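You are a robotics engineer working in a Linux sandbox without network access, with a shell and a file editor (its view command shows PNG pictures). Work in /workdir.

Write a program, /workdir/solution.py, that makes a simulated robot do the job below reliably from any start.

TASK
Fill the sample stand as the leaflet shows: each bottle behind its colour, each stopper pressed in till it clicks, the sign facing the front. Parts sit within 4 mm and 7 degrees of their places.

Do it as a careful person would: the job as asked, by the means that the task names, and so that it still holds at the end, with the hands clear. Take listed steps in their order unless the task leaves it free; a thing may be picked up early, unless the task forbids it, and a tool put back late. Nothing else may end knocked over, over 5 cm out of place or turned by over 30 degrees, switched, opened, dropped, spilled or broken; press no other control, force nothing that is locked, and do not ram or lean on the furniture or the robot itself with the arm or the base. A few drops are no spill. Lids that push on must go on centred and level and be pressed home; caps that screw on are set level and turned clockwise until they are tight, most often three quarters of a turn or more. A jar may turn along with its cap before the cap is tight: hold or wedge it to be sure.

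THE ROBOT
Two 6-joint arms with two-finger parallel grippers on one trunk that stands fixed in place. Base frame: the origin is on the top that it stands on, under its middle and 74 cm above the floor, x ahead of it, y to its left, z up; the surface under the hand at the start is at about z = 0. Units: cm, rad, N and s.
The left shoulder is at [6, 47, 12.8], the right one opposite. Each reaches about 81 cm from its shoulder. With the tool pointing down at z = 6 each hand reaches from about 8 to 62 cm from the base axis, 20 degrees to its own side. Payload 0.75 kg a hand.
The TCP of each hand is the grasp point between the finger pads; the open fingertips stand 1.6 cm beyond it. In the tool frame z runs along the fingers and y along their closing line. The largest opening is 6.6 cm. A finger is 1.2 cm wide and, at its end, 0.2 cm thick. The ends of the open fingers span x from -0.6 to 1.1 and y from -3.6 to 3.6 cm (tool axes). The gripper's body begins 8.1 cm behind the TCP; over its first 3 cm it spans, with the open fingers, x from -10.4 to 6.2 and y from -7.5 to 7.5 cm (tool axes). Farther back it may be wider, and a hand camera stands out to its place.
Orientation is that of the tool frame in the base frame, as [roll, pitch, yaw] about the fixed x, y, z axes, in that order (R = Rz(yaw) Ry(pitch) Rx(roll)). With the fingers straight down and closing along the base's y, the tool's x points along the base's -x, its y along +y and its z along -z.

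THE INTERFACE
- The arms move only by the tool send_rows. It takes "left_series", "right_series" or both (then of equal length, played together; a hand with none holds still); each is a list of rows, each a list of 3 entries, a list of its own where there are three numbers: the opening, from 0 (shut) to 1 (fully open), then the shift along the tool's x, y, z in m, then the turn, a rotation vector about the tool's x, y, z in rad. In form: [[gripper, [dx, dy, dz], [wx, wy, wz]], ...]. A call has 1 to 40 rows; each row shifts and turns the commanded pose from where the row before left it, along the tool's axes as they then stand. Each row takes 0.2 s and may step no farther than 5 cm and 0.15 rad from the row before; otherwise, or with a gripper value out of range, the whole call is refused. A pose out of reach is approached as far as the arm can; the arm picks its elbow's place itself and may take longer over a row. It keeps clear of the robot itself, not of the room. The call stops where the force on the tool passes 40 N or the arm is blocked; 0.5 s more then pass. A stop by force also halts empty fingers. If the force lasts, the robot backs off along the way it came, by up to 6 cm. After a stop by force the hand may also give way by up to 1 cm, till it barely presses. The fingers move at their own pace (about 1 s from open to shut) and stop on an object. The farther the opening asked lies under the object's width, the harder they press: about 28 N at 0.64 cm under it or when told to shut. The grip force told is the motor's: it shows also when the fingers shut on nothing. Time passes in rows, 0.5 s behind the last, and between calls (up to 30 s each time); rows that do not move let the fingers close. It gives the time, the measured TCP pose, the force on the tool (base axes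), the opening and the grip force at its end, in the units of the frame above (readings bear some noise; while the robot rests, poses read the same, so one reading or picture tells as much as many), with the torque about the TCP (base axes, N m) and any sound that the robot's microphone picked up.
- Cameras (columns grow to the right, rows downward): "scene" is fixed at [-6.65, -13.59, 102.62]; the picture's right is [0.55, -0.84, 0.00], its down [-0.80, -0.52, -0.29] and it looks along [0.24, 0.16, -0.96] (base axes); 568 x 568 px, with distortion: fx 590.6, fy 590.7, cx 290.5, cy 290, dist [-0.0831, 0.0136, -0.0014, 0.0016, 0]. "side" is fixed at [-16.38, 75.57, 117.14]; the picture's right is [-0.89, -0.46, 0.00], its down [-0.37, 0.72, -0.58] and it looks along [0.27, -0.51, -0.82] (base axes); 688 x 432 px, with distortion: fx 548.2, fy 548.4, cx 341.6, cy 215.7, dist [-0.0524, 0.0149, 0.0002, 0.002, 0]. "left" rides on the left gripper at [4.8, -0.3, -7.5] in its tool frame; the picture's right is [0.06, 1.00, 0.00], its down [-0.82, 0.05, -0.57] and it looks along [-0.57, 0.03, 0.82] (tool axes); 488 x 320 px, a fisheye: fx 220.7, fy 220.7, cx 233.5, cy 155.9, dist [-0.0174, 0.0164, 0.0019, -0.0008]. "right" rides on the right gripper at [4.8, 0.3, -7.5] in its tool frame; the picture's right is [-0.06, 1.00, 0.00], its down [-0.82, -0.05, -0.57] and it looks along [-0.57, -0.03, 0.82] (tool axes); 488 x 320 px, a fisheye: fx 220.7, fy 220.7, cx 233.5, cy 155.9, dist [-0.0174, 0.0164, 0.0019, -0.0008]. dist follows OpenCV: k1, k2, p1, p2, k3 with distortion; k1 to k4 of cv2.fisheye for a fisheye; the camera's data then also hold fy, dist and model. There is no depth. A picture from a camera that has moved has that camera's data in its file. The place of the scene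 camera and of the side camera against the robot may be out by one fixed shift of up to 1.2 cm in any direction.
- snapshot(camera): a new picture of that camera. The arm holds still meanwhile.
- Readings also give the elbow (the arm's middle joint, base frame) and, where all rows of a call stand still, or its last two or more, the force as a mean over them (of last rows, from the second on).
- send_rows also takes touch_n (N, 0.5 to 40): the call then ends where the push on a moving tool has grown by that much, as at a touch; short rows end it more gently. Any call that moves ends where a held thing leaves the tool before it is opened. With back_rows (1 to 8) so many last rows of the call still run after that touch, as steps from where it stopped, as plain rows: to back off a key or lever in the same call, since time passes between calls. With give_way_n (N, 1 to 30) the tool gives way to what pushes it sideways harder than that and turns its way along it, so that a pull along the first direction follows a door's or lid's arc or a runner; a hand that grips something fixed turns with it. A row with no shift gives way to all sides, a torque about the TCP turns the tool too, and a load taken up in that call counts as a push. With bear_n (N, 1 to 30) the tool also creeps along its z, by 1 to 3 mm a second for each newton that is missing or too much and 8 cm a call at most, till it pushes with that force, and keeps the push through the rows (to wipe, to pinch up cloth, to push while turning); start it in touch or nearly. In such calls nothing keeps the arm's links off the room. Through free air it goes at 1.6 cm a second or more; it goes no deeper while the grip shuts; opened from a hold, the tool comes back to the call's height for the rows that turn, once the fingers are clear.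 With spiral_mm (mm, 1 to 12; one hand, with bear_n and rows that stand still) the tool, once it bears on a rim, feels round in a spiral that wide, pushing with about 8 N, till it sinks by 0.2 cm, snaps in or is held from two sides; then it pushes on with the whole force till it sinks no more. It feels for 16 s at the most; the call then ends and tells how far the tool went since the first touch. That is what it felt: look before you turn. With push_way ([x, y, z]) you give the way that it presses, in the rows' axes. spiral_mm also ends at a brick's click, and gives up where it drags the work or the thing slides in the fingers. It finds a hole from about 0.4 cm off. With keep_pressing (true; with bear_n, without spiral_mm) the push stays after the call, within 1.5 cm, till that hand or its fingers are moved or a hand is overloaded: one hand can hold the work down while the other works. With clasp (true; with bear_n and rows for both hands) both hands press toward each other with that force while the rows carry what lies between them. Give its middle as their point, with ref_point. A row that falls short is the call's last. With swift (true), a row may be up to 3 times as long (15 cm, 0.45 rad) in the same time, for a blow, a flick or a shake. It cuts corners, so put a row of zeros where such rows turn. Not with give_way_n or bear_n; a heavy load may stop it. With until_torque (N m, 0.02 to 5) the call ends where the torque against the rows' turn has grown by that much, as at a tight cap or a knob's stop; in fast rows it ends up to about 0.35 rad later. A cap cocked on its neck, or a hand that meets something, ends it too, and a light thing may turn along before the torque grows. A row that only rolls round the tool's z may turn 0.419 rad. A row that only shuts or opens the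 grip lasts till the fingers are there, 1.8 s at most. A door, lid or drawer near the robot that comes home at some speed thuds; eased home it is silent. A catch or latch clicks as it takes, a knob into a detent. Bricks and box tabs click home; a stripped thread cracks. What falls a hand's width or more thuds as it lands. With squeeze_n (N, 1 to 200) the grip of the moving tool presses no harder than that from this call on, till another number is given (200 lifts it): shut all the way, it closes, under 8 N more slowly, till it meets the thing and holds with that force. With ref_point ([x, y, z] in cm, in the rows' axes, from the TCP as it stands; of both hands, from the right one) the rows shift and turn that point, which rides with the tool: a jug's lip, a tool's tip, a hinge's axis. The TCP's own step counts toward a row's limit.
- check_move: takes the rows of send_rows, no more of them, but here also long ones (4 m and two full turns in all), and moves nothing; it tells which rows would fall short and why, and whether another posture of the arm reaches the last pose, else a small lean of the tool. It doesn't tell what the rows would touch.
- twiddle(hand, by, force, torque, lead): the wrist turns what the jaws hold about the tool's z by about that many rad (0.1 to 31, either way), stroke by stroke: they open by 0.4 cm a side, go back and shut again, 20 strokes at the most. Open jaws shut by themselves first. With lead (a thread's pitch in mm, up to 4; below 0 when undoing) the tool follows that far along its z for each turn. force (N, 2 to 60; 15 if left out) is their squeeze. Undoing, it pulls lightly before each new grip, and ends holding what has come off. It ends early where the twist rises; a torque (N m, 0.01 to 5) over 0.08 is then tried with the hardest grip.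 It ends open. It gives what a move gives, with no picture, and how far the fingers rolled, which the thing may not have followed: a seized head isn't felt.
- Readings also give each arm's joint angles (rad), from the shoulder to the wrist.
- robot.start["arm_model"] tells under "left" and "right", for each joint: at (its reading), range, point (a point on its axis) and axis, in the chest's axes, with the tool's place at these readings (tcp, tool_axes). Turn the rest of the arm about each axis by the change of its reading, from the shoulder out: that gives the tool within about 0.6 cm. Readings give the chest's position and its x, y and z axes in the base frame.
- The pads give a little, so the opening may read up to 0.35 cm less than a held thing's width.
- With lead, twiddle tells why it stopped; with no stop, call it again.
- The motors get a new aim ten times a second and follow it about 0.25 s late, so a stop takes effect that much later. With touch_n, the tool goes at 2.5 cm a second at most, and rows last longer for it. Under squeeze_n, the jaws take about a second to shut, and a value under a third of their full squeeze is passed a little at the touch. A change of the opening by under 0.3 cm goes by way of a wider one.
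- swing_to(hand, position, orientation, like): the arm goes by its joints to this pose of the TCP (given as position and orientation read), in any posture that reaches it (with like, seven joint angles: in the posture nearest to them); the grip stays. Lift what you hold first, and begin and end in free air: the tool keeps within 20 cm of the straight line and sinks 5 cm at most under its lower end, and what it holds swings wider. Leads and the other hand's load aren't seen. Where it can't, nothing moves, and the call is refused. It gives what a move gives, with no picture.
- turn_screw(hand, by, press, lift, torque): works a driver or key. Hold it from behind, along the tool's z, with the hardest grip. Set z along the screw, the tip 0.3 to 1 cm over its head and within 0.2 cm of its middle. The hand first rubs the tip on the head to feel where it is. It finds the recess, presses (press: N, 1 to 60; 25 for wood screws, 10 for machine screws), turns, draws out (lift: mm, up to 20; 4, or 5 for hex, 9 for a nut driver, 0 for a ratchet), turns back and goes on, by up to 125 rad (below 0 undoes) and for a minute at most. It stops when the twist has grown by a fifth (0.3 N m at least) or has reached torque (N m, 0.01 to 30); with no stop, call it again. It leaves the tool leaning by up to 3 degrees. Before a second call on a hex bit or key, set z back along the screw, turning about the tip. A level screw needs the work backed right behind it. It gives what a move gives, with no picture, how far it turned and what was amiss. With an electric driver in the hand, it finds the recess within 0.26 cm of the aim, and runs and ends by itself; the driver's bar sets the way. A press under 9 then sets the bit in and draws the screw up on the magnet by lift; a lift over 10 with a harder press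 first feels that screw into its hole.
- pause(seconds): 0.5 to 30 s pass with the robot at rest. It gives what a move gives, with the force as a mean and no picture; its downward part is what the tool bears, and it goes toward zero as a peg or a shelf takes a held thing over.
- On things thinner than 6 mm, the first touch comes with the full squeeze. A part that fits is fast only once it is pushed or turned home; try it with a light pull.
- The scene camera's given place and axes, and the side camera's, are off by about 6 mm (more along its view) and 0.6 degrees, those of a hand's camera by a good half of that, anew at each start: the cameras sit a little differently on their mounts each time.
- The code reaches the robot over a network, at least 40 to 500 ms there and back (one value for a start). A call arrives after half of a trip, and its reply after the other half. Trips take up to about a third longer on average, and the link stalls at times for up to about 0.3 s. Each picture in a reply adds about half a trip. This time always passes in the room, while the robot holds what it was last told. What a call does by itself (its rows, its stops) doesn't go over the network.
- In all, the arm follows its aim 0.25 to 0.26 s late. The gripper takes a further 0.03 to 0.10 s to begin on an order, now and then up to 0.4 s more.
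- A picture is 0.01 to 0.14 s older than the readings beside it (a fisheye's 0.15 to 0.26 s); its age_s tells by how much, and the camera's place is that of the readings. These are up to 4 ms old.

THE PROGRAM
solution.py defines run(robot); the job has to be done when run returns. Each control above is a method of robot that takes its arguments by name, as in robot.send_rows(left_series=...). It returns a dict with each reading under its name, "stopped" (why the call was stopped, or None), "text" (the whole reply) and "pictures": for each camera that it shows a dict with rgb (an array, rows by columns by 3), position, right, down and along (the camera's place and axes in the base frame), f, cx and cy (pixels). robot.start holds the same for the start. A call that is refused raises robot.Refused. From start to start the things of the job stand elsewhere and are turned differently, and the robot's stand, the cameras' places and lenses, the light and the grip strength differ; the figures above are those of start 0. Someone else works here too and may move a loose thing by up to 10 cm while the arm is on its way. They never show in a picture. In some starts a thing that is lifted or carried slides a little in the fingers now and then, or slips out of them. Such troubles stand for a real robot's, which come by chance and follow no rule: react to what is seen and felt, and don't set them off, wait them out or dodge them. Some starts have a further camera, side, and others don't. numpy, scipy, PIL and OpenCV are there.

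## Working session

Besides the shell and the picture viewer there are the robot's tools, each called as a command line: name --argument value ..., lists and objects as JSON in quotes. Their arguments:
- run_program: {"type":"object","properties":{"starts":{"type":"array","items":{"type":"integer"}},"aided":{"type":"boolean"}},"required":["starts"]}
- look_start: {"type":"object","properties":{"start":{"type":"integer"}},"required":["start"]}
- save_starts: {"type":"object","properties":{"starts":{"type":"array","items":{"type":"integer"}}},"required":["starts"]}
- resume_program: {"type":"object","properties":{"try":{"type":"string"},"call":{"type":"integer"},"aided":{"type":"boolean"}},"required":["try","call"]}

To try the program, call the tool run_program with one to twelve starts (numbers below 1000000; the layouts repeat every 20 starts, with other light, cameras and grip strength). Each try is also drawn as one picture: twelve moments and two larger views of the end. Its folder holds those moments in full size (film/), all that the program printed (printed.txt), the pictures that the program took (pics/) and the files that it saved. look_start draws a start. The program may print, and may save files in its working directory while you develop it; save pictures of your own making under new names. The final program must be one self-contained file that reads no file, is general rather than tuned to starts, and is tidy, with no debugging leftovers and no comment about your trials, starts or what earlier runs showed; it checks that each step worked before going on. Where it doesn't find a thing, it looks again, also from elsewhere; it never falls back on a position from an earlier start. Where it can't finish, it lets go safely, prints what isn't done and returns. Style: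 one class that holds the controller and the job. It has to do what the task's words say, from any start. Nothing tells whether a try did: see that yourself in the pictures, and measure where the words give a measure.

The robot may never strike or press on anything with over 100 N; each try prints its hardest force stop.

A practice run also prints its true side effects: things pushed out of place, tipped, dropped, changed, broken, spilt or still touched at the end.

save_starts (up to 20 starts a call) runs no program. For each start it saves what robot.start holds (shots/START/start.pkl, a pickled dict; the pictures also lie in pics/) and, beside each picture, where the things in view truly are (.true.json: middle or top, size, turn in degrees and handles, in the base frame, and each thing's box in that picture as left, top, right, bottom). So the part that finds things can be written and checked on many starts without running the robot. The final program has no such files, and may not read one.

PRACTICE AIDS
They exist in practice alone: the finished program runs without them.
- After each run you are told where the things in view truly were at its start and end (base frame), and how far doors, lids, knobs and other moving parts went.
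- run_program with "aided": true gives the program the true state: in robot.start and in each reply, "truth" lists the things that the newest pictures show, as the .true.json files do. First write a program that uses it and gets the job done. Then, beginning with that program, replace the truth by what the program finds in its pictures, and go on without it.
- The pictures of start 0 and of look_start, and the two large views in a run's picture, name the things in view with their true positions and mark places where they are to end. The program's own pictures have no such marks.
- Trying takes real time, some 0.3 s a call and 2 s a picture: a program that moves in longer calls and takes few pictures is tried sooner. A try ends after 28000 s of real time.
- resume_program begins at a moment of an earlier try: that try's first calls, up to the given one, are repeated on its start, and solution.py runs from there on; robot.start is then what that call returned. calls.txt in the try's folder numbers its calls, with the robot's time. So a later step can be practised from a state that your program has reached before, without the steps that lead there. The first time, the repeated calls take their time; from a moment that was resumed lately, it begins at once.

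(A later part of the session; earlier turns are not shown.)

```bash
cd /workdir && cat src/e_move.py src/f_plan.py
```

```text
    # -------------------------------------------------------------- weighing poses

    def bearing(self, hand, place):
        return heading(place - self.shoulder[hand])

    def strain(self, hand, pose, slack=0.0):
        """A cost for being near the arm's limits; infinite beyond them."""
        q = self.joints_for(hand, pose)
        margin = np.r_[q - JOINT_MIN, JOINT_MAX - q]
        if margin.min() < -slack:
            return np.inf
        return 2.5 * np.sum(np.maximum(1 - margin / COMFORT, 0) ** 2) + 0.2 * q[3] ** 2 + 0.05 * q[5] ** 2

    def dislike(self, pose):
        """A cost for holding the tool as it was when something went wrong."""
        return 2.0 * sum(norm(pose[:2, 3] - other[:2, 3]) < 3 and norm(pose[:3, :3] - other[:3, :3]) < 0.6
                         for other in self.shunned)

    @staticmethod
    def room(poses, shape, solids, table=True):
        """The least gap, beyond what they need, between the points of a shape at the poses and the solids."""
        points = apply(np.array(poses), shape[0])
        gaps = distance(points, solids)
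        return np.min((np.minimum(gaps, points[..., 2]) if table else gaps) - shape[1])

    def obstacles(self, hand, *left_out):
        return self.solids(*left_out) + self.body() + self.limb(OTHER[hand], self.parking(OTHER[hand]))

    def easiest(self, hand, poses, rise, opening, hard, soft):
        """The cost and the best of the poses to come straight down on, clear of hard and far from soft solids."""
        shape, best = hand_points(opening), (np.inf, None)
        strains = [self.strain(hand, pose) + self.strain(hand, raised(pose, rise)) + self.dislike(pose)
                   for pose in poses]
        for k in np.argsort(strains):
            if strains[k] >= best[0]:
                break
            way = [raised(poses[k], height) for height in np.linspace(0, rise, 4)]
            cost = strains[k] + 4 * max(1 - self.room(way, shape, soft, table=False) / 1.5, 0) ** 2
            if cost < best[0] and self.room(way, shape, hard) > 0:
                best = cost, poses[k]
        return best

    def vantage(self, hand, point, yaws, reach=22.0, slant=0.55, avoid=()):
        """A pose from which the hand's camera sees the point; as nearly as may be from the wished place."""
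        options = []
        for yaw, aside, steeper, farther in grid(yaws, wrap(circle(20)), (-0.2, 0, 0.2, 0.4, 0.6), (0, 5, 10, 16)):
            pose = viewpoint(point, yaw + aside, reach + farther, slant + steeper)
            cost = 2 * aside ** 2 + 6 * steeper ** 2 + 0.15 * farther
            options.append((cost + self.strain(hand, pose) if cost < 12 else np.inf, pose))
        shape, solids = hand_points(self.opening[hand]), self.obstacles(hand) + list(avoid)
        for cost, pose in sorted(options, key=lambda option: option[0]):
            if cost < np.inf and self.room([pose], shape, solids) > (2 if hand in self.calibrated else 4):
                return pose
        raise RuntimeError(f'the {hand} hand has no place to look from')

    def parking(self, hand):
        """Out of the other arm's way; with a load, well within the table's edge."""
        return tool((28, 45 * SIDE[hand], 28), 0) if self.load(hand) else tool((23, 64 * SIDE[hand], 28), 0.8 * SIDE[hand])

    def aloft(self, hand, pose, height):
        """The pose lifted to the height and drawn in till the arm reaches it."""
        pose = raised(pose, max(height - pose[2, 3], 0))
        wrist = apply(pose, -HAND_LENGTH * Z) - self.shoulder[hand] - self.arm[hand][6:9]
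        excess = norm(wrist[:2]) - np.sqrt(max(59.0 ** 2 - wrist[2] ** 2, 0))
        return frame(-max(excess, 0) * unit(wrist * (1, 1, 0))) @ pose

    def route(self, hand, goal):
        """Poses that lead up, across and down to the goal, no higher than the things on the way require."""
        start, load, pivot = self.where(hand), self.load(hand), self.shoulder[hand]
        points, need = hand_points(self.width(hand) if load else max(self.opening[hand], self.width(hand)))
        if load:
            carried = skin(moved(self.local[load], SOLIDS[KIND[load]]))
            points, need = np.vstack([points, carried]), np.r_[need, np.full(len(carried), 0.2)]
        shape, solids = (points, need), self.solids(load) + self.body() + self.limb(OTHER[hand])
        ends = min(self.room([start, goal], shape, solids) - 0.2, 0.3)
        best = (-np.inf, None)
        for extra, radius in grid((0, 3, 6, 9, 13, 18), (0, 38)):
            height = max(start[2, 3], goal[2, 3]) + extra
            up, over = self.aloft(hand, start, height), self.aloft(hand, goal, height)
            stops = [up, over]
            if radius:
                bearings = [self.bearing(hand, pose[:3, 3]) for pose in stops]
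                stops[1:1] = [self.drawn_in(hand, pose, bearing, radius) for pose, bearing in zip(stops, bearings)]
            across = [pose for a, b in zip(stops, stops[1:]) for pose in arc(a, b, pivot)]
            path = line(start, up) + across + line(over, goal)
            if all(self.strain(hand, pose, slack=0.1) < np.inf for pose in path[1:]):
                spare = min(self.room(across, shape, solids) - 1.5, self.room(path, shape, solids) - ends)
                best = max(best, (spare, path), key=lambda option: option[0])
                if spare >= 0:
                    break
        if best[0] < -1.2:
            raise RuntimeError(f'the {hand} hand finds no free way')
        return best[1]

    def drawn_in(self, hand, pose, bearing, radius):
        """The pose with its wrist brought to a middling radius and its yaw in line with the arm."""
        axes = turn((bearing - yaw_of(pose)) * Z) @ pose[:3, :3]
        place = self.shoulder[hand] + turn(bearing * Z) @ (radius * X) + HAND_LENGTH * axes[:, 2]
        return frame((*place[:2], pose[2, 3]), axes)

    # -------------------------------------------------------------- moving

    def send(self, hand, targets, hold=1, **options):
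        """Go through the poses, given as they should read. False if a touch ended the move."""
        grip = float(np.clip(self.opening[hand] / FULL_OPENING, 0, 1))
        poses = [self.reading(hand)]
        for target in targets:
            poses += line(poses[-1], target, 4.5, 0.14)
        steps = [untwist(inv(a) @ b) for a, b in zip(poses, poses[1:])] + [np.zeros(6)] * hold
        rows = [[grip, (step[:3] / 100).tolist(), step[3:].tolist()] for step in steps]
        for first in range(0, len(rows), 40):
            self.accept(self.robot.send_rows(**{hand + '_series': rows[first:first + 40]}, **options))
            stopped, text = self.reply['stopped'], self.reply['text']
            if 'as much as was asked' in text or 'spiral_mm' in options:
                return False
            if stopped or 'short by' in text:
                self.check_load(hand)
                raise RuntimeError(f'the {hand} arm was stopped: {stopped or "out of reach"}')
        return True

    def travel(self, hand, goal):
        path = self.route(hand, goal)
        self.send(hand, [self.reading_for(hand, raised(pose, 0.5)) for pose in path])
        self.check_load(hand)

    def park(self, hand):
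        if norm(self.where(hand)[:3, 3] - self.parking(hand)[:3, 3]) > 5:
            self.opening[hand] = 0 if self.load(hand) else FULL_OPENING
            self.travel(hand, self.parking(hand))

    def grip(self, hand, opening):
        self.opening[hand] = opening
        self.send(hand, [], hold=2)

    def slide(self, hand, shift, step, **options):
        start = self.reading(hand)
        return self.send(hand, line(start, frame(shift) @ start, step), **options)

    def lift(self, hand, height):
        """Go straight up; the joints' friction would draw the tool inward as it starts."""
        start = self.reading(hand)
        outward = turn(self.bearing(hand, start[:3, 3]) * Z) @ (0.3, 0, 1)
        top = self.aloft(hand, self.where(hand), self.where(hand)[2, 3] + height)
        first = frame(outward) @ start
        last = frame(outward + top[:3, 3] - self.where(hand)[:3, 3]) @ start
        self.send(hand, line(start, first, 0.6) + line(first, last, 1.0))
        self.check_load(hand)

    def lower(self, hand, z, force, beyond=0.0):
        """Go straight down to a height, or till something holds the tool up; returns how far that is above."""
        self.clicked = False
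        for _ in range(6):
            before = self.where(hand)[2, 3]
            if before < z + 0.15 or self.clicked:
                break
            free = self.slide(hand, (z - beyond - before) * Z, 0.4, touch_n=force)
            if not free and before - self.where(hand)[2, 3] < 0.25:
                break
        return self.where(hand)[2, 3] - z

    def settle(self, hand, goal, tip, tolerance):
        """Come down on the goal always the same way, so that the joints' friction acts alike each time."""
        target = self.reading_for(hand, goal)
        above = raised(target, SETTLE_RISE)
        aside = frame(turn(self.bearing(hand, goal[:3, 3]) * Z) @ (0, 0.9, 0.4)) @ above
        for _ in range(4):
            self.send(hand, [aside, aside, above] + line(above, target, 0.7))
            miss = apply(self.reading(hand), tip) - apply(target, tip)
            askew = untwist(self.reading(hand) @ inv(target))[3:]
            if norm(miss[:2]) < tolerance and abs(miss[2]) < 0.4 and norm(askew) < 0.02:
                break
        self.check_load(hand)

    def align(self, hand, goal, tips, tolerance, watch):
        """Settle on goal() and watch() by turns, till the tips lie over their places."""
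        for attempt in range(5):
            if norm(self.where(hand)[:2, 3] - goal()[:2, 3]) > 2 or self.where(hand)[2, 3] > goal()[2, 3] + 5:
                self.travel(hand, raised(goal(), SETTLE_RISE))
            self.settle(hand, goal(), tips.mean(0), 0.7 * tolerance)
            watch()
            miss = apply(self.where(hand), tips) - apply(goal(), tips)
            if norm(miss[:, :2], axis=1).max() < tolerance * (1 + 0.25 * attempt):
                return
        raise RuntimeError(f'the {hand} hand does not come to rest on its mark')

    def check_load(self, hand):
        name = self.load(hand)
        if name and not self.holds(hand, name):
            raise RuntimeError(f'{name} has slipped out of the fingers')

    def holds(self, hand, name):
        least, most = WIDTH[KIND[name]]
        return least < self.width(hand) < most

    # -------------------------------------------------------------- choosing hands and grips

    def grips(self, name):
        """Groups of tool poses that hold a part; those of a group hold it alike."""
        pose, kind = self.where(name), KIND[name]
        if kind == 'sign':
            return [[pose @ grip] for grip in SIGN_GRIPS]
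        pad = apply(pose, PAD_HEIGHT[kind] * Z)
        if tilt_of(pose) < 0.3:
            return [[pinch(pad, yaw, lean) for yaw in circle(24)] for lean in LEANS]
        return [[pinch(pad, heading(pose[:3, 2]) + flip, lean)] for flip, lean in grid((0, np.pi), LYING_LEANS)]

    def picking(self, hand, name, poses, extra=()):
        """The cost and the best of the tool poses for taking a part."""
        kind = KIND[name]
        return self.easiest(hand, poses, PICK_RISE[kind] + SETTLE_RISE + 1, OPENING[kind],
                            self.obstacles(hand) + list(extra),
                            self.obstacles(hand, name, 'holder') if kind != 'stopper' else self.obstacles(hand, 'tray'))

    def seat(self, name):
        base, pose = SEATS[name]
        return self.where(base) @ pose

    def placing(self, hand, name, held):
        """The cost and the best tool pose for seating a part that lies so in the hand."""
        kind, seat = KIND[name], self.seat(name)
        poses = [seat @ flat(0, 0, spin) @ inv(held) for spin in circle(24 if kind in ROUND else 1)]
        soft = [solid for other in ('leaflet',) + PARTS if other in self.local and other not in (name, SEATS[name][0])
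                for solid in moved(self.where(other), SOLIDS[KIND[other]])]
        cost, pose = self.easiest(hand, poses, CLEAR_HEIGHT - seat[2, 3], OPENING[kind],
                                  self.obstacles(hand, name), soft + self.body())
        return cost + awkwardness(held), pose

    def best_placing(self, name):
        """The least cost at which a bottle or a stopper could be seated, by either hand with any grip."""
        pad = PAD_HEIGHT[KIND[name]] * Z
        return min(self.placing(hand, name, inv(pinch(pad, 0, lean)))[0] for hand in HANDS for lean in LEANS)

    def setting(self, hand, name, held):
        """The cost and the tool pose for standing a part on a free spot between the arms."""
        solids = self.obstacles(hand, name)
        spots = grid(np.arange(12, 50, 3), np.arange(-21, 22, 3), [2])
        gaps = distance(spots, solids, 9)
        reaches = np.max([norm(spots - self.shoulder[side], axis=1) for side in HANDS], 0)
        best = (np.inf, None)
        for k in [k for k in np.argsort(reaches - 2 * gaps) if gaps[k] > 4][:6]:
            poses = [flat(*spots[k, :2], spin) @ inv(held) for spin in circle(16)]
            option = self.easiest(hand, poses, 8, FULL_OPENING, solids, solids)
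            best = min(best, option, key=lambda option: option[0])
            if best[0] < 1.5:
                break
        return best

    def handover(self, hand, held, offers):
        """The cost, the sign's pose and the other hand's grip for passing it on; offers lists (cost, grip)."""
        other, shape = OTHER[hand], hand_points(OPENING['sign'])
        giver = moved(inv(held), GRIPPER + fingers(OPENING['sign']))
        best = (np.inf, None, None)
        for cost, grip in offers:
            if cost >= best[0]:
                break
            way = [raised(grip, height) for height in (-PICK_RISE['sign'] - 1, 0, 3, 6)]
            if self.room(way, shape, giver, table=False) < 0.6:
                continue
            for pose in MEETINGS:
                total = cost + self.strain(hand, raised(pose @ inv(held), 5))
                total += self.strain(other, raised(pose @ grip, 7)) if total < best[0] else 0
                if total < best[0] and self.room([pose @ inv(held), pose @ grip], shape, self.solids('sign')) > 2:
                    best = total, pose, grip
        return best

    def offers(self, hand):
        """The grips with which a hand could seat the sign, with their costs, the cheapest first."""
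        costs = [self.placing(hand, 'sign', inv(grip))[0] for grip in SIGN_GRIPS]
        return [(costs[k], SIGN_GRIPS[k]) for k in np.argsort(costs) if costs[k] < np.inf]

    def detour(self, hand, name):
        """A function that gives the cost of seating a part, held in a given way, by passing it on first."""
        if name == 'sign':
            offers = self.offers(OTHER[hand])
            return lambda held: PASSING_COST + awkwardness(held) + self.handover(hand, held, offers)[0]
        best = self.best_placing(name)
        return lambda held: PASSING_COST + awkwardness(held) + best + self.setting(hand, name, held)[0]

    def choose_grip(self, name):
        """The hand and the tool pose with which a part is best taken, seeing where it has to go."""
        options = []
        for hand in HANDS:
            for poses in self.grips(name):
                cost, pose = self.picking(hand, name, poses)
                if pose is not None:
                    held = inv(pose) @ self.where(name)
                    options.append([cost + self.placing(hand, name, held)[0], hand, pose, cost, held])
        if not options:
            raise RuntimeError(f'{name} is out of reach')
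        best, detours = min(options, key=lambda option: option[0]), {}
        for option in sorted(options, key=lambda option: option[3] + awkwardness(option[4])):
            _, hand, _, cost, held = option
            if cost + PASSING_COST + awkwardness(held) < best[0]:
                detours[hand] = detours.get(hand) or self.detour(hand, name)
                option[0] = min(option[0], cost + detours[hand](held))
                best = min(best, option, key=lambda option: option[0])
        if best[0] == np.inf:
            raise RuntimeError(f'no grip brings {name} to its place')
        return best[1:3]
```

```bash
cd /workdir && cat src/a_geom.py src/b_cam.py
```

```text
"""Fill the sample stand: six bottles, six stoppers and the sign, in the leaflet's order.

Lengths are in cm and angles in rad; poses are 4 x 4 matrices in the base frame.
The arms read some degrees off, so one Kalman filter learns their joint offsets and
the camera mounts together with the poses of all things, from edges in the pictures.
A part that no single hand can take all the way is passed on: bottles and stoppers
by way of a free spot on the table, the sign from hand to hand.
"""
import cv2
import numpy as np
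from scipy.spatial.transform import Rotation

HANDS = ('left', 'right')
OTHER = {'left': 'right', 'right': 'left'}
SIDE = {'left': 1, 'right': -1}
X, Y, Z = np.eye(3)
inv = np.linalg.inv
norm = np.linalg.norm


# ------------------------------------------------------------------ poses

def turn(vector):
    return cv2.Rodrigues(np.asarray(vector, float))[0]


def frame(place=(0, 0, 0), axes=np.eye(3)):
    pose = np.eye(4)
    pose[:3, :3], pose[:3, 3] = axes, place
    return pose


def twist(x):
    return frame(x[:3], turn(x[3:]))


def untwist(pose):
    return np.r_[pose[:3, 3], Rotation.from_matrix(pose[:3, :3]).as_rotvec()]


def adjoint(pose):
    axes = pose[:3, :3]
    return np.block([[axes, np.cross(pose[:3, 3], axes.T).T], [np.zeros((3, 3)), axes]])


def flat(x, y, yaw=0.0, z=0.0):
    return frame((x, y, z), turn(yaw * Z))


def raised(pose, height):
    return frame(height * Z) @ pose


def apply(pose, points):
    """Points moved by one pose, or by each of a stack of poses."""
    shift = pose[:, None, :3, 3] if pose.ndim == 3 else pose[:3, 3]
    return np.asarray(points) @ np.swapaxes(pose[..., :3, :3], -1, -2) + shift


def unit(vectors):
    return vectors / (norm(vectors, axis=-1, keepdims=True) + 1e-12)


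def wrap(angle):
    return (angle + np.pi) % (2 * np.pi) - np.pi


def heading(vector):
    return np.arctan2(vector[1], vector[0])


def yaw_of(pose):
    return np.arctan2(-pose[0, 1], pose[1, 1])


def tilt_of(pose):
    return np.arccos(np.clip(pose[2, 2], -1, 1))


def circle(count):
    return np.arange(count) * 2 * np.pi / count


def ring(count):
    return np.c_[np.cos(circle(count)), np.sin(circle(count)), np.zeros(count)]


def grid(*axes):
    return np.stack(np.meshgrid(*axes, indexing='ij'), -1).reshape(-1, len(axes)).astype(float)


def line(start, end, step=2.0, angle=0.12):
    shift = end[:3, 3] - start[:3, 3]
    change = untwist(inv(start) @ end)[3:]
    count = int(max(norm(shift) / step, norm(change) / angle)) + 1
    return [frame(start[:3, 3] + share * shift, start[:3, :3] @ turn(share * change))
            for share in np.arange(1, count + 1) / count]


# ------------------------------------------------------------------ solids

def block(half, low, high, pose=np.eye(4), radius=0.0):
    """An upright box whose upright edges are rounded by the radius."""
    return pose @ frame((low + high) / 2 * Z), np.array([*half, (high - low) / 2]), radius


def post(radius, low, high, pose=np.eye(4)):
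    return block((radius, radius), low, high, pose, radius)


def rod(start, end, radius):
    along = unit(end - start)
    across = unit(np.cross(along, (0.01, 0.02, 1)))
    return post(radius, -2, norm(end - start) + 2, frame(start, np.c_[across, np.cross(along, across), along]))


def moved(pose, solids):
    return [(pose @ place, half, radius) for place, half, radius in solids]


def skin(solids):
    """Points over the surface of the solids."""
    parts = []
    for pose, half, radius in solids:
        if radius:
            points = np.vstack([radius * ring(10) + z * Z for z in np.linspace(-half[2], half[2], 4)])
        else:
            points = grid(*[np.linspace(-size, size, int(size) + 2) for size in half])
        parts.append(apply(pose, points))
    return np.vstack(parts)


def distance(points, solids, limit=6.0):
    """Signed distance of each point from the nearest solid, up to the limit."""
    nearest = np.full(points.shape[:-1], limit)
    low, high = points.reshape(-1, 3).min(0), points.reshape(-1, 3).max(0)
    for pose, half, radius in solids:
        extent = abs(pose[:3, :3]) @ half + limit
        if np.any(pose[:3, 3] + extent < low) or np.any(pose[:3, 3] - extent > high):
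            continue
        x, y, z = np.moveaxis(abs((points - pose[:3, 3]) @ pose[:3, :3]) - half + (radius, radius, 0), -1, 0)
        side = np.hypot(np.maximum(x, 0), np.maximum(y, 0)) + np.minimum(np.maximum(x, y), 0) - radius
        outside = np.hypot(np.maximum(side, 0), np.maximum(z, 0))
        nearest = np.minimum(nearest, outside + np.minimum(np.maximum(side, z), 0))
    return nearest


def blocked(eye, points, solids):
    """Which of the points a solid hides from the eye."""
    hidden = np.zeros(len(points), bool)
    end = 1 - 0.25 / norm(points - eye, axis=1)
    for pose, half, radius in solids:
        if radius:
            pose = pose @ flat(0, 0, heading((eye - pose[:3, 3]) @ pose[:3, :3]))
        start, way = (eye - pose[:3, 3]) @ pose[:3, :3], (points - eye) @ pose[:3, :3] + 1e-9
        size = half + (0.1, 0.1, 0)
        a, b = (-size - start) / way, (size - start) / way
        enter, leave = np.minimum(a, b).max(1), np.maximum(a, b).min(1)
        hidden |= (enter < leave) & (enter > 0) & (enter < end)
    return hidden


# ------------------------------------------------------------------ arm and hand

UPPER_ARM, FOREARM, HAND_LENGTH = np.array([5.955, 0, 30.0]), 30.0, 19.97
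JOINT_MIN = np.array([-2.6, -1.7, 0.42, -2.9, 0.15, -2.95])
JOINT_MAX = np.array([2.6, 1.19, 3.05, 2.9, 2.15, 2.95])
COMFORT = np.array([0.3, 0.3, 0.85, 0.4, 0.4, 0.6, 0.3, 0.15, 0.3, 0.4, 0.3, 0.6])     # margins to these limits
FULL_OPENING = 6.6
PAD = np.array([0.27, 0, 1.0])      # where the fingers press, in the tool frame
ARM_BASE = [post(11.5, 0, 1.5), post(7.0, 1.5, 8), post(6.0, 8, 17), block((7, 5), 0, 6, frame(-13 * X))]
BASE_GUARD = [post(13.5, 0, 3), post(8.6, 0, 19)]       # the robot keeps its hands out of this
TRUNK = post(5.5, 0, 23)
GRIPPER = [block((5.1, 7.5), -12.5, -8.1, frame(1.1 * X)), block((3.8, 3.0), -14.5, -8.1, frame(-7.7 * X)),
           block((1.5, 1.5), -9, -7, frame(4.8 * X))]
# Rows of z, least and greatest x, and how far a finger's faces lie outside the opening there.
FINGER = ((1.6, -0.2, 0.8, 0, 0.45), (0.6, -0.5, 1.1, 0.1, 0.8), (-0.5, -0.9, 1.3, 0.2, 1.2),
          (-1.6, -1.3, 1.5, 0.3, 1.7), (-2.8, -1.7, 1.9, 0.4, 2.9), (-4.3, -2.2, 2.1, 0.6, 4.0),
          (-6.2, -2.8, 2.3, 0.8, 4.2))


def tool(place, yaw, lean=0.0):
    """Fingers down, the camera looking toward yaw, the fingertips leaning that way."""
    return frame(place, turn(yaw * Z) @ turn(-lean * Y) @ np.diag([-1.0, 1, -1]))


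def pinch(place, yaw, lean):
    """The tool's pose with its pads at the place."""
    return tool(place, yaw, lean) @ frame(-PAD)


def viewpoint(point, yaw, reach, slant):
    """The tool's pose with the camera seeing the point clear of the fingers, at a slant from straight down."""
    eye = point - reach * turn(yaw * Z) @ (np.sin(slant), 0, -np.cos(slant))
    return tool(eye, yaw, slant - 0.35) @ frame((-4.8, 0, 7.5))


def forward(hand, q):
    """Tool pose, elbow and wrist for six joint angles, measured from the shoulder."""
    sign = -SIDE[hand]
    axes = turn(sign * q[0] * Z) @ turn(q[1] * Y)
    elbow = axes @ UPPER_ARM
    axes = axes @ turn(q[2] * Y)
    wrist = elbow + FOREARM * axes[:, 2]
    axes = axes @ turn(sign * q[3] * Z) @ turn(q[4] * Y) @ turn(sign * q[5] * Z)
    return frame(wrist + HAND_LENGTH * axes[:, 2], axes), elbow, wrist


def backward(hand, pose):
    """Elbow-up joint angles for a tool pose measured from the shoulder."""
    sign = -SIDE[hand]
    wrist = pose[:3, 3] - HAND_LENGTH * pose[:3, 2]
    upper, crank = norm(UPPER_ARM), np.arctan2(UPPER_ARM[0], UPPER_ARM[2])
    cosine = (wrist @ wrist - upper ** 2 - FOREARM ** 2) / (2 * upper * FOREARM)
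    bend = np.arccos(np.clip(cosine, -1, 1))
    waist = heading(wrist)
    lift = (np.arctan2(norm(wrist[:2]), wrist[2]) - crank
            - np.arctan2(FOREARM * np.sin(bend), upper + FOREARM * np.cos(bend)))
    rest = (turn(waist * Z) @ turn((lift + bend + crank) * Y)).T @ pose[:3, :3]
    return np.array([sign * waist, lift, bend + crank, sign * heading(rest[:, 2]),
                     tilt_of(rest), sign * np.arctan2(rest[2, 1], -rest[2, 0])])


def fingers(opening):
    return [block((x, y / 2), low, high, frame(side * (opening + y) / 2 * Y))
            for side in (-1, 1) for x, y, low, high in ((1.3, 1.4, -1.6, 1.6), (2.5, 4.2, -8.1, -1.6))]


def hand_points(opening):
    """Points over the fingers and the gripper, in the tool frame, and the room that each needs."""
    points = [skin(GRIPPER), grid([-3, 3], [-3, 3], [-15, -18, -21])]
    for z, low, high, inner, outer in FINGER:
        across = opening / 2 + np.linspace(inner, outer, 3)
        points.append(grid(np.linspace(low, high, 3), np.r_[across, -across], [z]))
    points = np.vstack(points)
    return points, np.interp(points[:, 2], (-8, 0.6, 1.6), (0.8, 0.25, 0.1))


def arc(start, end, pivot):
    """Poses from start to end that swing round the pivot and never turn the wrist through its stop."""
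    def polar(pose):
        wrist = pose[:3, 3] - HAND_LENGTH * pose[:3, 2] - pivot
        return np.array([heading(wrist), norm(wrist[:2]), wrist[2], wrap(yaw_of(pose) - heading(wrist))])

    first, way = polar(start), polar(end) - polar(start)
    lean = [turn(-yaw_of(pose) * Z) @ pose[:3, :3] for pose in (start, end)]
    change = Rotation.from_matrix(lean[0].T @ lean[1]).as_rotvec()
    length = norm([way[0] * (first[1] + max(way[1], 0)), way[1], way[2]]) + HAND_LENGTH * norm(change)
    count = int(max(length / 3.0, (abs(way[0] + way[3]) + norm(change)) / 0.13)) + 1
    poses = []
    for share in np.arange(1, count + 1) / count:
        bearing, radius, z, yaw = first + share * way
        axes = turn((bearing + yaw) * Z) @ lean[0] @ turn(share * change)
        wrist = pivot + (radius * np.cos(bearing), radius * np.sin(bearing), z)
        poses.append(frame(wrist + HAND_LENGTH * axes[:, 2], axes))
    return poses


# ------------------------------------------------------------------ pictures

# Colours as they look once the picture is balanced on the table top.
RGB = {name: np.array(colour, float) for name, colour in {
    'table': (75, 125, 112), 'wood': (165, 142, 82), 'dark': (40, 36, 28), 'paper': (166, 180, 159),
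    'purple': (66, 42, 52), 'tray': (100, 97, 73), 'cork': (125, 96, 60),
    'red patch': (190, 78, 60), 'yellow patch': (217, 212, 60), 'orange patch': (215, 142, 50),
    'green patch': (74, 138, 81), 'brown patch': (118, 84, 58), 'black patch': (62, 69, 64),
    'red label': (125, 57, 46), 'yellow label': (132, 128, 28), 'orange label': (148, 90, 23),
    'green label': (51, 96, 53), 'brown label': (79, 57, 38), 'black label': (46, 53, 49),
    'red spice': (104, 107, 89), 'yellow spice': (148, 148, 95), 'orange spice': (170, 139, 87),
    'green spice': (134, 121, 91), 'brown spice': (122, 108, 91), 'black spice': (90, 97, 87)}.items()}


def camera_pose(picture):
    axes = np.c_[picture['right'], picture['down'], picture['along']]
    return frame(picture['position'], Rotation.from_matrix(axes).as_matrix())


def project(view, points):
    """Pixels of points that are given in the camera's frame."""
    a, b, depth = np.moveaxis(points, -1, 0)
    k = view['dist']
    if view['model'] == 'fisheye':
        radius = np.hypot(a, b) + 1e-9
        angle = np.arctan2(radius, depth)
        t = np.minimum(angle, 1.5) ** 2
        scale = angle * (1 + t * (k[0] + t * (k[1] + t * (k[2] + t * k[3])))) / radius
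        x, y = a * scale, b * scale
    else:
        a, b = a / np.maximum(depth, 1e-3), b / np.maximum(depth, 1e-3)
        t = np.minimum(a * a + b * b, 1.5)
        scale = 1 + t * (k[0] + t * (k[1] + t * k[4]))
        x = a * scale + 2 * k[2] * a * b + k[3] * (t + 2 * a * a)
        y = b * scale + k[2] * (t + 2 * b * b) + 2 * k[3] * a * b
    return np.stack([view['f'] * x + view['cx'], view['fy'] * y + view['cy']], -1)


def cells(view, poses, points):
    """Row and column indices of the points, placed by each pose; those outside fall on the border."""
    where = project(view, apply(inv(view['pose']) @ poses, points))
    where = np.clip(where + 0.5, 0, np.subtract(view['free'].shape[::-1], 1)).astype(int)
    return where[..., 1], where[..., 0]


def sample(image, where):
    """Bilinear samples of an image at a rows x columns x 2 array of pixels."""
    where = where.astype(np.float32)
    return cv2.remap(image, where[..., 0], where[..., 1], cv2.INTER_LINEAR)


def table_gain(rgb):
    """The gain per channel that gives the table top its usual colour, or None."""
    rgb = cv2.blur(rgb, (5, 5))[::2, ::2].reshape(-1, 3).astype(float)
    red, green, blue = rgb.T
    teal = (green > 1.25 * red) & (blue > 1.12 * red) & (blue > 0.68 * green) & (green > 45)
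    return RGB['table'] / np.median(rgb[teal], axis=0) if teal.mean() > 0.02 else None


def tint(rgb):
    """Two numbers for the hue and one, of little weight, for the brightness."""
    log = np.log(np.asarray(rgb, np.float32) + 12)
    return np.stack([log[..., 0] - log[..., 1] + 0.06, log[..., 2] - log[..., 1] + 0.1, 0.2 * log.mean(-1)], -1)


def likeness(view, colour):
    """From 0 to 1, how much each pixel looks like the named colour."""
    if colour not in view['likeness']:
        wanted = tint(RGB[colour])
        tolerance = 0.11 + 0.3 * norm(wanted[:2])
        view['likeness'][colour] = np.exp(-np.sum((view['tint'] - wanted) ** 2, -1) / tolerance ** 2)
    return view['likeness'][colour]


def rate(view, marks, poses):
    """How well the picture shows coloured marks at each pose: near 1 if all match, below 0 if none.

    marks lists (points, colour, weight); a negative weight asks for any other colour."""
    total = np.zeros(len(poses))
    for points, colour, weight in marks:
        evidence = (likeness(view, colour) - 0.35) * (view['free'] > 0)
        total += weight * evidence[cells(view, poses, points)].mean(1)
    return total / sum(0.65 * weight if weight > 0 else -0.35 * weight for _, _, weight in marks)


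def facing(poses, eye):
    """The poses, turned about their z until their x faces the eye."""
    x, y, _ = np.einsum('ni,nij->jn', eye - poses[:, :3, 3], poses[:, :3, :3])
    spin = np.tile(np.eye(4), (len(poses), 1, 1))
    spin[:, :3, :3] = Rotation.from_rotvec(np.outer(np.arctan2(y, x), Z)).as_matrix()
    return poses @ spin


def scatter(places, attitudes):
    """Every attitude (a pose) shifted to every place."""
    poses = np.repeat(np.array(attitudes)[None], len(places), 0)
    poses[:, :, :3, 3] += places[:, None]
    return poses.reshape(-1, 4, 4)


def square(centre, reach, step):
    """Places on the table round a centre; the reach may differ along x and y."""
    counts = np.round(np.broadcast_to(reach, 2) / step)
    return grid(*[middle + step * np.arange(-count, count + 1) for middle, count in zip(centre, counts)], [0])


def jostle(poses, step, angles):
    """The poses, each shifted a step every level way and turned on the spot by each angle."""
    turned = np.repeat(poses[None], len(angles), 0)
    turned[:, :, :3, :3] = np.array([turn(angle * Z) for angle in angles])[:, None] @ poses[:, :3, :3]
    return scatter(step * square((0, 0), 1, 1), turned.reshape(-1, 4, 4))


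def edges(points, along, outward, step, purity=0.6, weight=1.0):
    """Rows of place, direction, outward direction, outward step of colour, purity and weight.

    The purity is how closely the step in the picture has to match."""
    points = np.asarray(points, float)
    parts = [np.broadcast_to(part, points.shape) for part in (points, along, outward, unit(np.array(step, float)))]
    return np.c_[np.hstack(parts), np.full(len(points), purity), np.full(len(points), weight)]


def seek_edges(view, seen, model, width):
    """For each edge point in sight, the matching colour step within width pixels, if any."""
    place = project(view, apply(seen, model[:, :3]))
    along = project(view, apply(seen, model[:, :3] + 0.01 * model[:, 3:6])) - place
    outward = project(view, apply(seen, model[:, :3] + 0.01 * model[:, 6:9])) - place
    normal = unit(np.c_[along[:, 1], -along[:, 0]])
    normal *= np.where(np.sum(normal * outward, 1) < 0, -1, 1)[:, None]
    steps = np.arange(-width - 1, width + 1.01, 0.5)
    track = place[:, None] + steps[None, :, None] * normal[:, None]
    free = sample(view['free'], track) > 250
    profile = sample(view['image'], track)
    slope = profile[:, 2:] - profile[:, :-2]
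    match = np.einsum('nsc,nc->ns', slope, model[:, 9:12])
    match = np.where(match > model[:, 12:13] * norm(slope, axis=2), match, 0.3 * match)
    peak = (match[:, 1:-1] >= match[:, 2:]) & (match[:, 1:-1] > match[:, :-2]) & free[:, :-4] & free[:, 4:]
    rank = peak * np.sqrt(np.maximum(match[:, 1:-1], 0)) * np.exp(-0.5 * (steps[2:-2] / width) ** 2)
    rows, k = np.arange(len(model)), rank.argmax(1)
    a, b, c = match[rows, k], match[rows, k + 1], match[rows, k + 2]
    offset = steps[k + 2] + 0.25 * (a - c) / np.minimum(a - 2 * b + c, -1e-6)
    visible = free[:, len(steps) // 2]
    return visible, visible & peak[rows, k] & (b > 2), place + offset[:, None] * normal, normal


def fit_edges(view, seen, spread, outline, widths, start):
    """Fit a thing's pose in the camera's frame, which is expected with a covariance in its own frame.

    outline(eye) gives the edges that show from the eye; they are sought round the pose start.
    Returns how many edge points fit, their share of those in sight, the pose and its covariance."""
    prior, x = inv(spread), untwist(inv(seen) @ start)
    for width in widths:
        pose = seen @ twist(x)
        model = outline(inv(pose)[:3, 3])
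        if len(model) < 8:
            return 0, 0.0, seen, spread
        visible, found, target, normal = seek_edges(view, pose, model, width)
        if found.sum() < 8:
            return 0, 0.0, seen, spread
        points, target, normal = model[found, :3], target[found], normal[found]
        for _ in range(3):
            local = apply(seen @ twist(x), points)
            place = project(view, local)
            miss = np.sum((place - target) * normal, 1)
            slope = np.stack([np.sum((project(view, local + 1e-3 * d) - place) * normal, 1)
                              for d in seen[:3, :3].T], 1) * 1e3
            jacobian = np.c_[slope, np.cross(points @ turn(x[3:]).T, slope)]
            weight = model[found, 13] / (1 + (miss / (0.22 * width)) ** 2) / (0.25 * width ** 2)
            information = jacobian.T @ (jacobian * weight[:, None]) + prior
            x = x - np.linalg.solve(information, jacobian.T @ (weight * miss) + prior @ x)
    good = int(np.sum(abs(miss) < np.maximum(1, 0.05 * norm(slope, axis=1))))
    return good, good / visible.sum(), seen @ twist(x), inv(information)
```

```bash
cd /workdir && cat src/c_models.py
```

```text
# ------------------------------------------------------------------ the things
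# Each thing's frame lies under its middle, z up; the front of the stand and the sign is toward -y.

BOTTLES = ('red', 'yellow', 'orange', 'green', 'brown', 'black')
STOPPERS = tuple(f'stopper {number}' for number in range(1, 7))
PARTS = BOTTLES + STOPPERS + ('sign',)
KIND = {**{name: name for name in ('stand', 'tray', 'leaflet', 'holder', 'sign')},
        **dict.fromkeys(BOTTLES, 'bottle'), **dict.fromkeys(STOPPERS, 'stopper')}
ROUND = ('bottle', 'stopper')

STAND_TOP, STAND_HALF = 4.0, (16.38, 5.12)
HOLES = np.c_[5.2 * (np.arange(6) - 2.5), np.full(6, -0.6), np.zeros(6)]
HOLE_FLOOR, HOLE_RADIUS, PATCH_Y, PATCH_HALF = 1.4, 1.91, -3.85, (2.0, 0.85)
SLOT_FLOOR, SLOT_Y, SLOT_HALF = 2.05, 3.61, (10.06, 0.435)
SIGN_HALF = np.array([10.0, 0.4, 7.25])
TRAY_SEATS = grid([-5.5, 0, 5.5], [-2.8, 2.8], [0.7])
STOPPER_SEAT = 7.1                  # above the foot of its bottle
LEAFLET_FACE = frame(-9.65 * Y, turn(-0.468 * X))
SOLIDS = {
    'stand': [block((16.5, 5.2), 0, STAND_TOP)],
    'tray': [block((8.3, 5.5), 0, 1.8)],
    'holder': [block((11.6, 2.0), 0, 2.4)],
    'leaflet': [block((21.5, 3), 0, 30, LEAFLET_FACE @ frame(2.5 * Y))],
    'sign': [block(SIGN_HALF[:2], 0, 2 * SIGN_HALF[2])],
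    'bottle': [post(1.7, 0, 6.7), post(1.25, 6.7, 8.2)],
    'stopper': [post(0.9, 0, 1.1), post(1.35, 1.1, 2.6)]}
CORE = {'stand': (0, 2.2, STAND_TOP), 'tray': (0, 0, 1.8), 'leaflet': (0, -4, 11), 'sign': (0, 0, 14),
        'bottle': (0, 0, 5.5), 'stopper': (0, 0, 2.3)}
RESTS = {**dict.fromkeys(('stand', 'leaflet'), [flat(0, 0, yaw) for yaw in circle(64)]),
         **dict.fromkeys(('tray', 'sign'), [flat(0, 0, yaw) for yaw in circle(48)[:24]]),
         **dict.fromkeys(ROUND, [np.eye(4)])}
RESTS['sign'] = [raised(pose, 0.45) for pose in RESTS['sign']]
LEAST_EDGES = {'stand': 32, 'sign': 25, 'bottle': 20, 'stopper': 12}
LEAST_SHARE = {'stand': 0.5, 'sign': 0.4, 'bottle': 0.42, 'stopper': 0.5}
FINGER_LINES = np.array([[(0.628, 0, 1.481), (-0.112, 0, 1.488)],
                         [(-0.112, 0, 1.488), (-2.704, 0.726, -5.7)],
                         [(0.858, 0.121, 1.6), (1.697, 1.973, -2.6)]])
GLASS = np.array([0.3, 0.5, 0.8])   # the step of colour into glass
FROM_CORK, FROM_PURPLE = (-0.5, 0.5, 0.7), (-0.35, 0.9, 0.05)


def rectangle(x, y, z, half, spacing):
    """Points round a level rectangle, with their directions and outward directions."""
    points, outward = [], []
    for axis, other in ((0, 1), (1, 0)):
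        count = int(2 * half[other] / spacing) + 1
        for side in (-1, 1):
            for share in (np.arange(count) + 0.5) / count * 2 - 1:
                out = side * np.eye(3)[axis]
                points.append((x, y, z) + half[axis] * out + share * (half[other] - 0.15) * np.eye(3)[other])
                outward.append(out)
    return np.array(points), np.cross(Z, outward), np.array(outward)


def hoop(radius, z, count=32):
    """Points round a level circle, with their directions and outward directions."""
    return radius * ring(count) + z * Z, np.cross(Z, ring(count)), ring(count)


def band(radius, angles, heights):
    return np.array([(radius * np.cos(angle), radius * np.sin(angle), z) for angle in angles for z in heights])


def toward(model, eye):
    """For each edge point, the cosine between its outward direction and the way to the eye."""
    return np.sum(unit(eye - model[:, :3]) * model[:, 6:9], 1)


def belt(eye, radius, z, outward, step, **options):
    """The part in sight of an edge round a cylinder."""
    model = edges(*hoop(radius, z), step, **options)
    model = model[toward(model, eye) > 0.08]
    model[:, 6:9] = outward
    return model


def flanks(eye, radius, low, high, step, **options):
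    """The two straight outlines of a cylinder."""
    spread = np.arccos(min(radius / (norm(eye[:2]) + 1e-9), 1))
    parts = []
    for angle in (heading(eye) - spread, heading(eye) + spread):
        points = band(radius, [angle], np.arange(low, high, 0.35))
        parts.append(edges(points, Z, band(1, [angle], [0]), step, **options))
    return np.vstack(parts)[:None if spread > 0.7 else 0]


STAND_PRINT = np.vstack(
    [edges(hole + hoop(HOLE_RADIUS, STAND_TOP, 20)[0], *hoop(1, 0, 20)[1:], RGB['wood'] - RGB['dark'], weight=0.3)
     for hole in HOLES]
    + [edges(*rectangle(hole[0], PATCH_Y, STAND_TOP, PATCH_HALF, 0.5), RGB['wood'] - RGB[colour + ' patch'])
       for hole, colour in zip(HOLES, BOTTLES)]
    + [edges(*rectangle(0, SLOT_Y, STAND_TOP, SLOT_HALF, 0.7), RGB['wood'] - RGB['dark'])])
STAND_RIM = edges(*rectangle(0, 0, STAND_TOP, STAND_HALF, 0.8), RGB['table'] - RGB['wood'], weight=0.6)


def stand_outline(eye):
    return np.vstack([STAND_PRINT, STAND_RIM[toward(STAND_RIM, eye) < 0]])


def bottle_outline(eye, colour):
    label, spice = RGB[colour + ' label'], RGB[colour + ' spice']
    parts = [belt(eye, 1.722, 2.76, -Z, spice - label), belt(eye, 1.722, 5.67, Z, spice - label),
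             flanks(eye, 1.722, 3.0, 5.6, RGB['table'] - label, purity=0.2),
             belt(eye, 1.71, 0.34, -Z, unit(RGB['table'] - spice) + unit(RGB['dark'] - spice), purity=0.2)]
    if unit(eye - 8.2 * Z)[2] > 0.5:
        parts += [edges(*hoop(1.26, 8.18), -GLASS, weight=0.6), edges(*hoop(0.996, 8.18), GLASS, weight=0.6)]
    else:
        parts.append(flanks(eye, 1.26, 7.1, 8.1, -GLASS))
    return np.vstack(parts)


def stopper_outline(eye):
    parts = [flanks(eye, 1.355, 1.25, 2.4, FROM_CORK, purity=0)]
    for radius, z, side in ((1.35, 2.49, 1), (1.34, 1.065, -1)):
        rim = edges(*hoop(radius, z), FROM_CORK, purity=0)
        parts.append(rim[toward(rim, eye) * side * (eye[2] - z) < 0])
    return np.vstack(parts)


def sign_outline(eye):
    """The edges of the board that have the background beside them."""
    middle = SIGN_HALF[2] * Z
    parts = []
    for axis in range(3):
        a, b = (axis + 1) % 3, (axis + 2) % 3
        for side_a, side_b in grid([-1, 1], [-1, 1]):
            shown = [side * (eye - middle)[k] > SIGN_HALF[k] for k, side in ((a, side_a), (b, side_b))]
            if shown[0] != shown[1]:
                out_a, out_b = side_a * np.eye(3)[a], side_b * np.eye(3)[b]
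                along = np.linspace(-1, 1, int(4 * SIGN_HALF[axis]) + 3) * (SIGN_HALF[axis] - 0.2)
                points = middle + SIGN_HALF * (out_a + out_b) + np.outer(along, np.eye(3)[axis])
                parts.append(edges(points, np.eye(3)[axis], out_b if shown[0] else out_a, FROM_PURPLE, purity=0))
    return np.vstack(parts)


def finger_lines(opening, side):
    return (FINGER_LINES + opening / 2 * Y) * (1, side, 1)


def finger_outline(opening):
    parts = []
    for side in (-1, 1):
        shares = (np.linspace(0.2, 0.8, 6), np.linspace(0.05, 0.9, 22), np.linspace(0.06, 0.8, 18))
        for (a, b), share, outward in zip(finger_lines(opening, side), shares, (-side * Y, -side * Y, X)):
            parts.append(edges(a + share[:, None] * (b - a), b - a, outward, (1, 1.2, 1)))
    return np.vstack(parts)


OUTLINES = {'stand': stand_outline, 'sign': sign_outline, **dict.fromkeys(STOPPERS, stopper_outline),
            **{colour: lambda eye, colour=colour: bottle_outline(eye, colour) for colour in BOTTLES}}

# Coloured marks by which things are searched for; the x of a round thing faces the camera.
MARKS = {
    'stand': [(grid(hole[0] + np.array([-1.2, 0, 1.2]), PATCH_Y + np.array([-0.3, 0.3]), [STAND_TOP]),
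               colour + ' patch', 0.5) for hole, colour in zip(HOLES, BOTTLES)]
    + [(np.vstack([grid(np.linspace(-15.6, 15.6, 13), [2.2], [STAND_TOP]),
                   grid(np.linspace(-15.6, 15.6, 7), [-2.2, -0.6], [STAND_TOP]),
                   grid([-15, -12.5, 12.5, 15], [4.2], [STAND_TOP])]), 'wood', 3),
       (np.vstack([HOLES + STAND_TOP * Z, grid(np.linspace(-9, 9, 7), [SLOT_Y], [STAND_TOP])]), 'wood', -0.6),
       (rectangle(0, 0, 2.0, (19, 7.7), 4)[0], 'wood', -1.2)],
    'tray': [(np.vstack([grid([-7.6, -2.75, 2.75, 7.6], [-4.8, -1.5, 1.5, 4.8], [1.8]),
                         grid([-5.5, 0, 5.5], [0], [1.8])]), 'tray', 2),
             (TRAY_SEATS + 2.5 * Z, 'cork', 0.7),
             (rectangle(0, 0, 0.9, (9.6, 6.8), 3)[0], 'table', 1.5)],
    'leaflet': [(apply(LEAFLET_FACE, grid(np.linspace(-20, 20, 9), [0], [1, 5, 12, 20, 28])), 'paper', 2),
                (apply(LEAFLET_FACE, grid([-22, 22], [0], [2, 6, 10])), 'paper', -1),
                (grid(np.linspace(-20, 20, 9), [-10.6], [0]), 'table', 1)],
    'sign': [(grid(np.linspace(-9.4, 9.4, 7), [0], [3.5, 6, 8.3, 14.3]), 'purple', 3),
             (np.vstack([grid([-10.7, 10.7], [0], [4, 8, 12, 14]),
                         grid(np.linspace(-9, 9, 5), [-1.4, 1.4], [2.4])]), 'purple', -1.5),
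             (grid(np.linspace(-11, 11, 6), [-1.4, 1.4], [2.4]), 'table', -1)],
    **dict.fromkeys(STOPPERS, [(np.vstack([hoop(1.0, 2.6, 8)[0], hoop(0.4, 2.6, 4)[0]]), 'cork', 2),
                               (band(1.9, np.linspace(1.2, 5.08, 8), [2.6]), 'cork', -1.5),
                               (band(2.0, np.linspace(-0.8, 0.8, 3), [1.1]), 'cork', -0.5)]),
    **{colour: [(band(1.7, np.linspace(-0.9, 0.9, 5), [3.4, 5.0]), colour + ' label', 2),
                (np.vstack([band(1.5, np.linspace(-1.2, 1.2, 5), [6.3]), band(1.7, [-0.5, 0.5], [1.6])]),
                 colour + ' spice', 2),
                (band(2.4, [-1.5, 1.5], [1.5, 4, 6.5]), 'table', 0.8)] for colour in BOTTLES}}
PRINT_MARKS = [(grid(np.linspace(-8, 8, 9), [0], [9.8, 11.2, 12.8]), 'purple', -1)]


# ------------------------------------------------------------------ how the parts are handled

SEATS = {**{colour: ('stand', frame(hole + HOLE_FLOOR * Z)) for colour, hole in zip(BOTTLES, HOLES)},
         **{stopper: (colour, frame(STOPPER_SEAT * Z)) for stopper, colour in zip(STOPPERS, BOTTLES)},
         'sign': ('stand', frame((0, SLOT_Y, SLOT_FLOOR)))}
DEPTH = {'bottle': STAND_TOP - HOLE_FLOOR, 'stopper': 1.1, 'sign': STAND_TOP - SLOT_FLOOR}
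PAD_HEIGHT = {'bottle': 4.8, 'stopper': 2.05, 'sign': 12.3}
PICK_RISE = {'bottle': 5.2, 'stopper': 2.4, 'sign': 4.0}    # from the grip up to where the fingers are clear
OPENING = {'bottle': 5.0, 'stopper': 4.4, 'sign': 3.0}
WIDTH = {'bottle': (2.9, 3.7), 'stopper': (2.2, 2.9), 'sign': (0.5, 1.0)}
CLEAR_HEIGHT = 13.0     # of a part's foot over the filled stand
SETTLE_RISE = 2.0
LEANS, LYING_LEANS = (0, 0.2, 0.35, 0.5, 0.6, -0.2, -0.4), (0, 0.3, 0.55, 0.75, 0.95, -0.3, -0.55, -0.7)
SIGN_GRIPS = [pinch((x, 0, PAD_HEIGHT['sign']), yaw, lean)
              for x, yaw, lean in grid((-8.3, -6, -4, -2, 0, 2, 4, 6, 8.3), (0, np.pi), (-0.3, 0, 0.25, 0.45, 0.65))]
MEETINGS = [flat(x, y, yaw, 14.0) for x, y, yaw in grid((20, 28), (-7, 0, 7), circle(12))]
PASSING_COST = 2.5
FEET = {**dict.fromkeys(ROUND, np.zeros((1, 3))), 'sign': grid([-7, 7], [0], [0])}
CALIBRATION_VIEWS = ((0, 30, 0.45), (0.9, 26, 0.35), (-0.9, 26, 0.35), (0, 23, 0.8), (0.5, 30, 0.7), (-0.5, 30, 0.7))
LOOKOUTS = np.array([(42, 45, 0), (42, 18, 0), (12, 20, 0), (20, 62, 0), (25, -5, 0)])


def awkwardness(held):
    """A cost for holding a part aslant or off its middle."""
    grip = inv(held)
    return 2.5 * tilt_of(grip @ np.diag([1, -1, -1, 1])) ** 2 + 0.025 * norm(apply(grip, PAD)[:2]) ** 2


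def centred(held, kind):
    """A part's pose in the tool frame once the fingers have squared and centred it."""
    if kind in ROUND:
        change = np.cross(held[:3, 2], unit(held[:3, 2] * (1, 0, 1)))
    else:
        change = np.cross(held[:3, 1], np.sign(held[1, 1]) * Y)
    held = frame(PAD, turn(change)) @ frame(-PAD) @ held
    return frame(-held[1, 3] * Y) @ held
```

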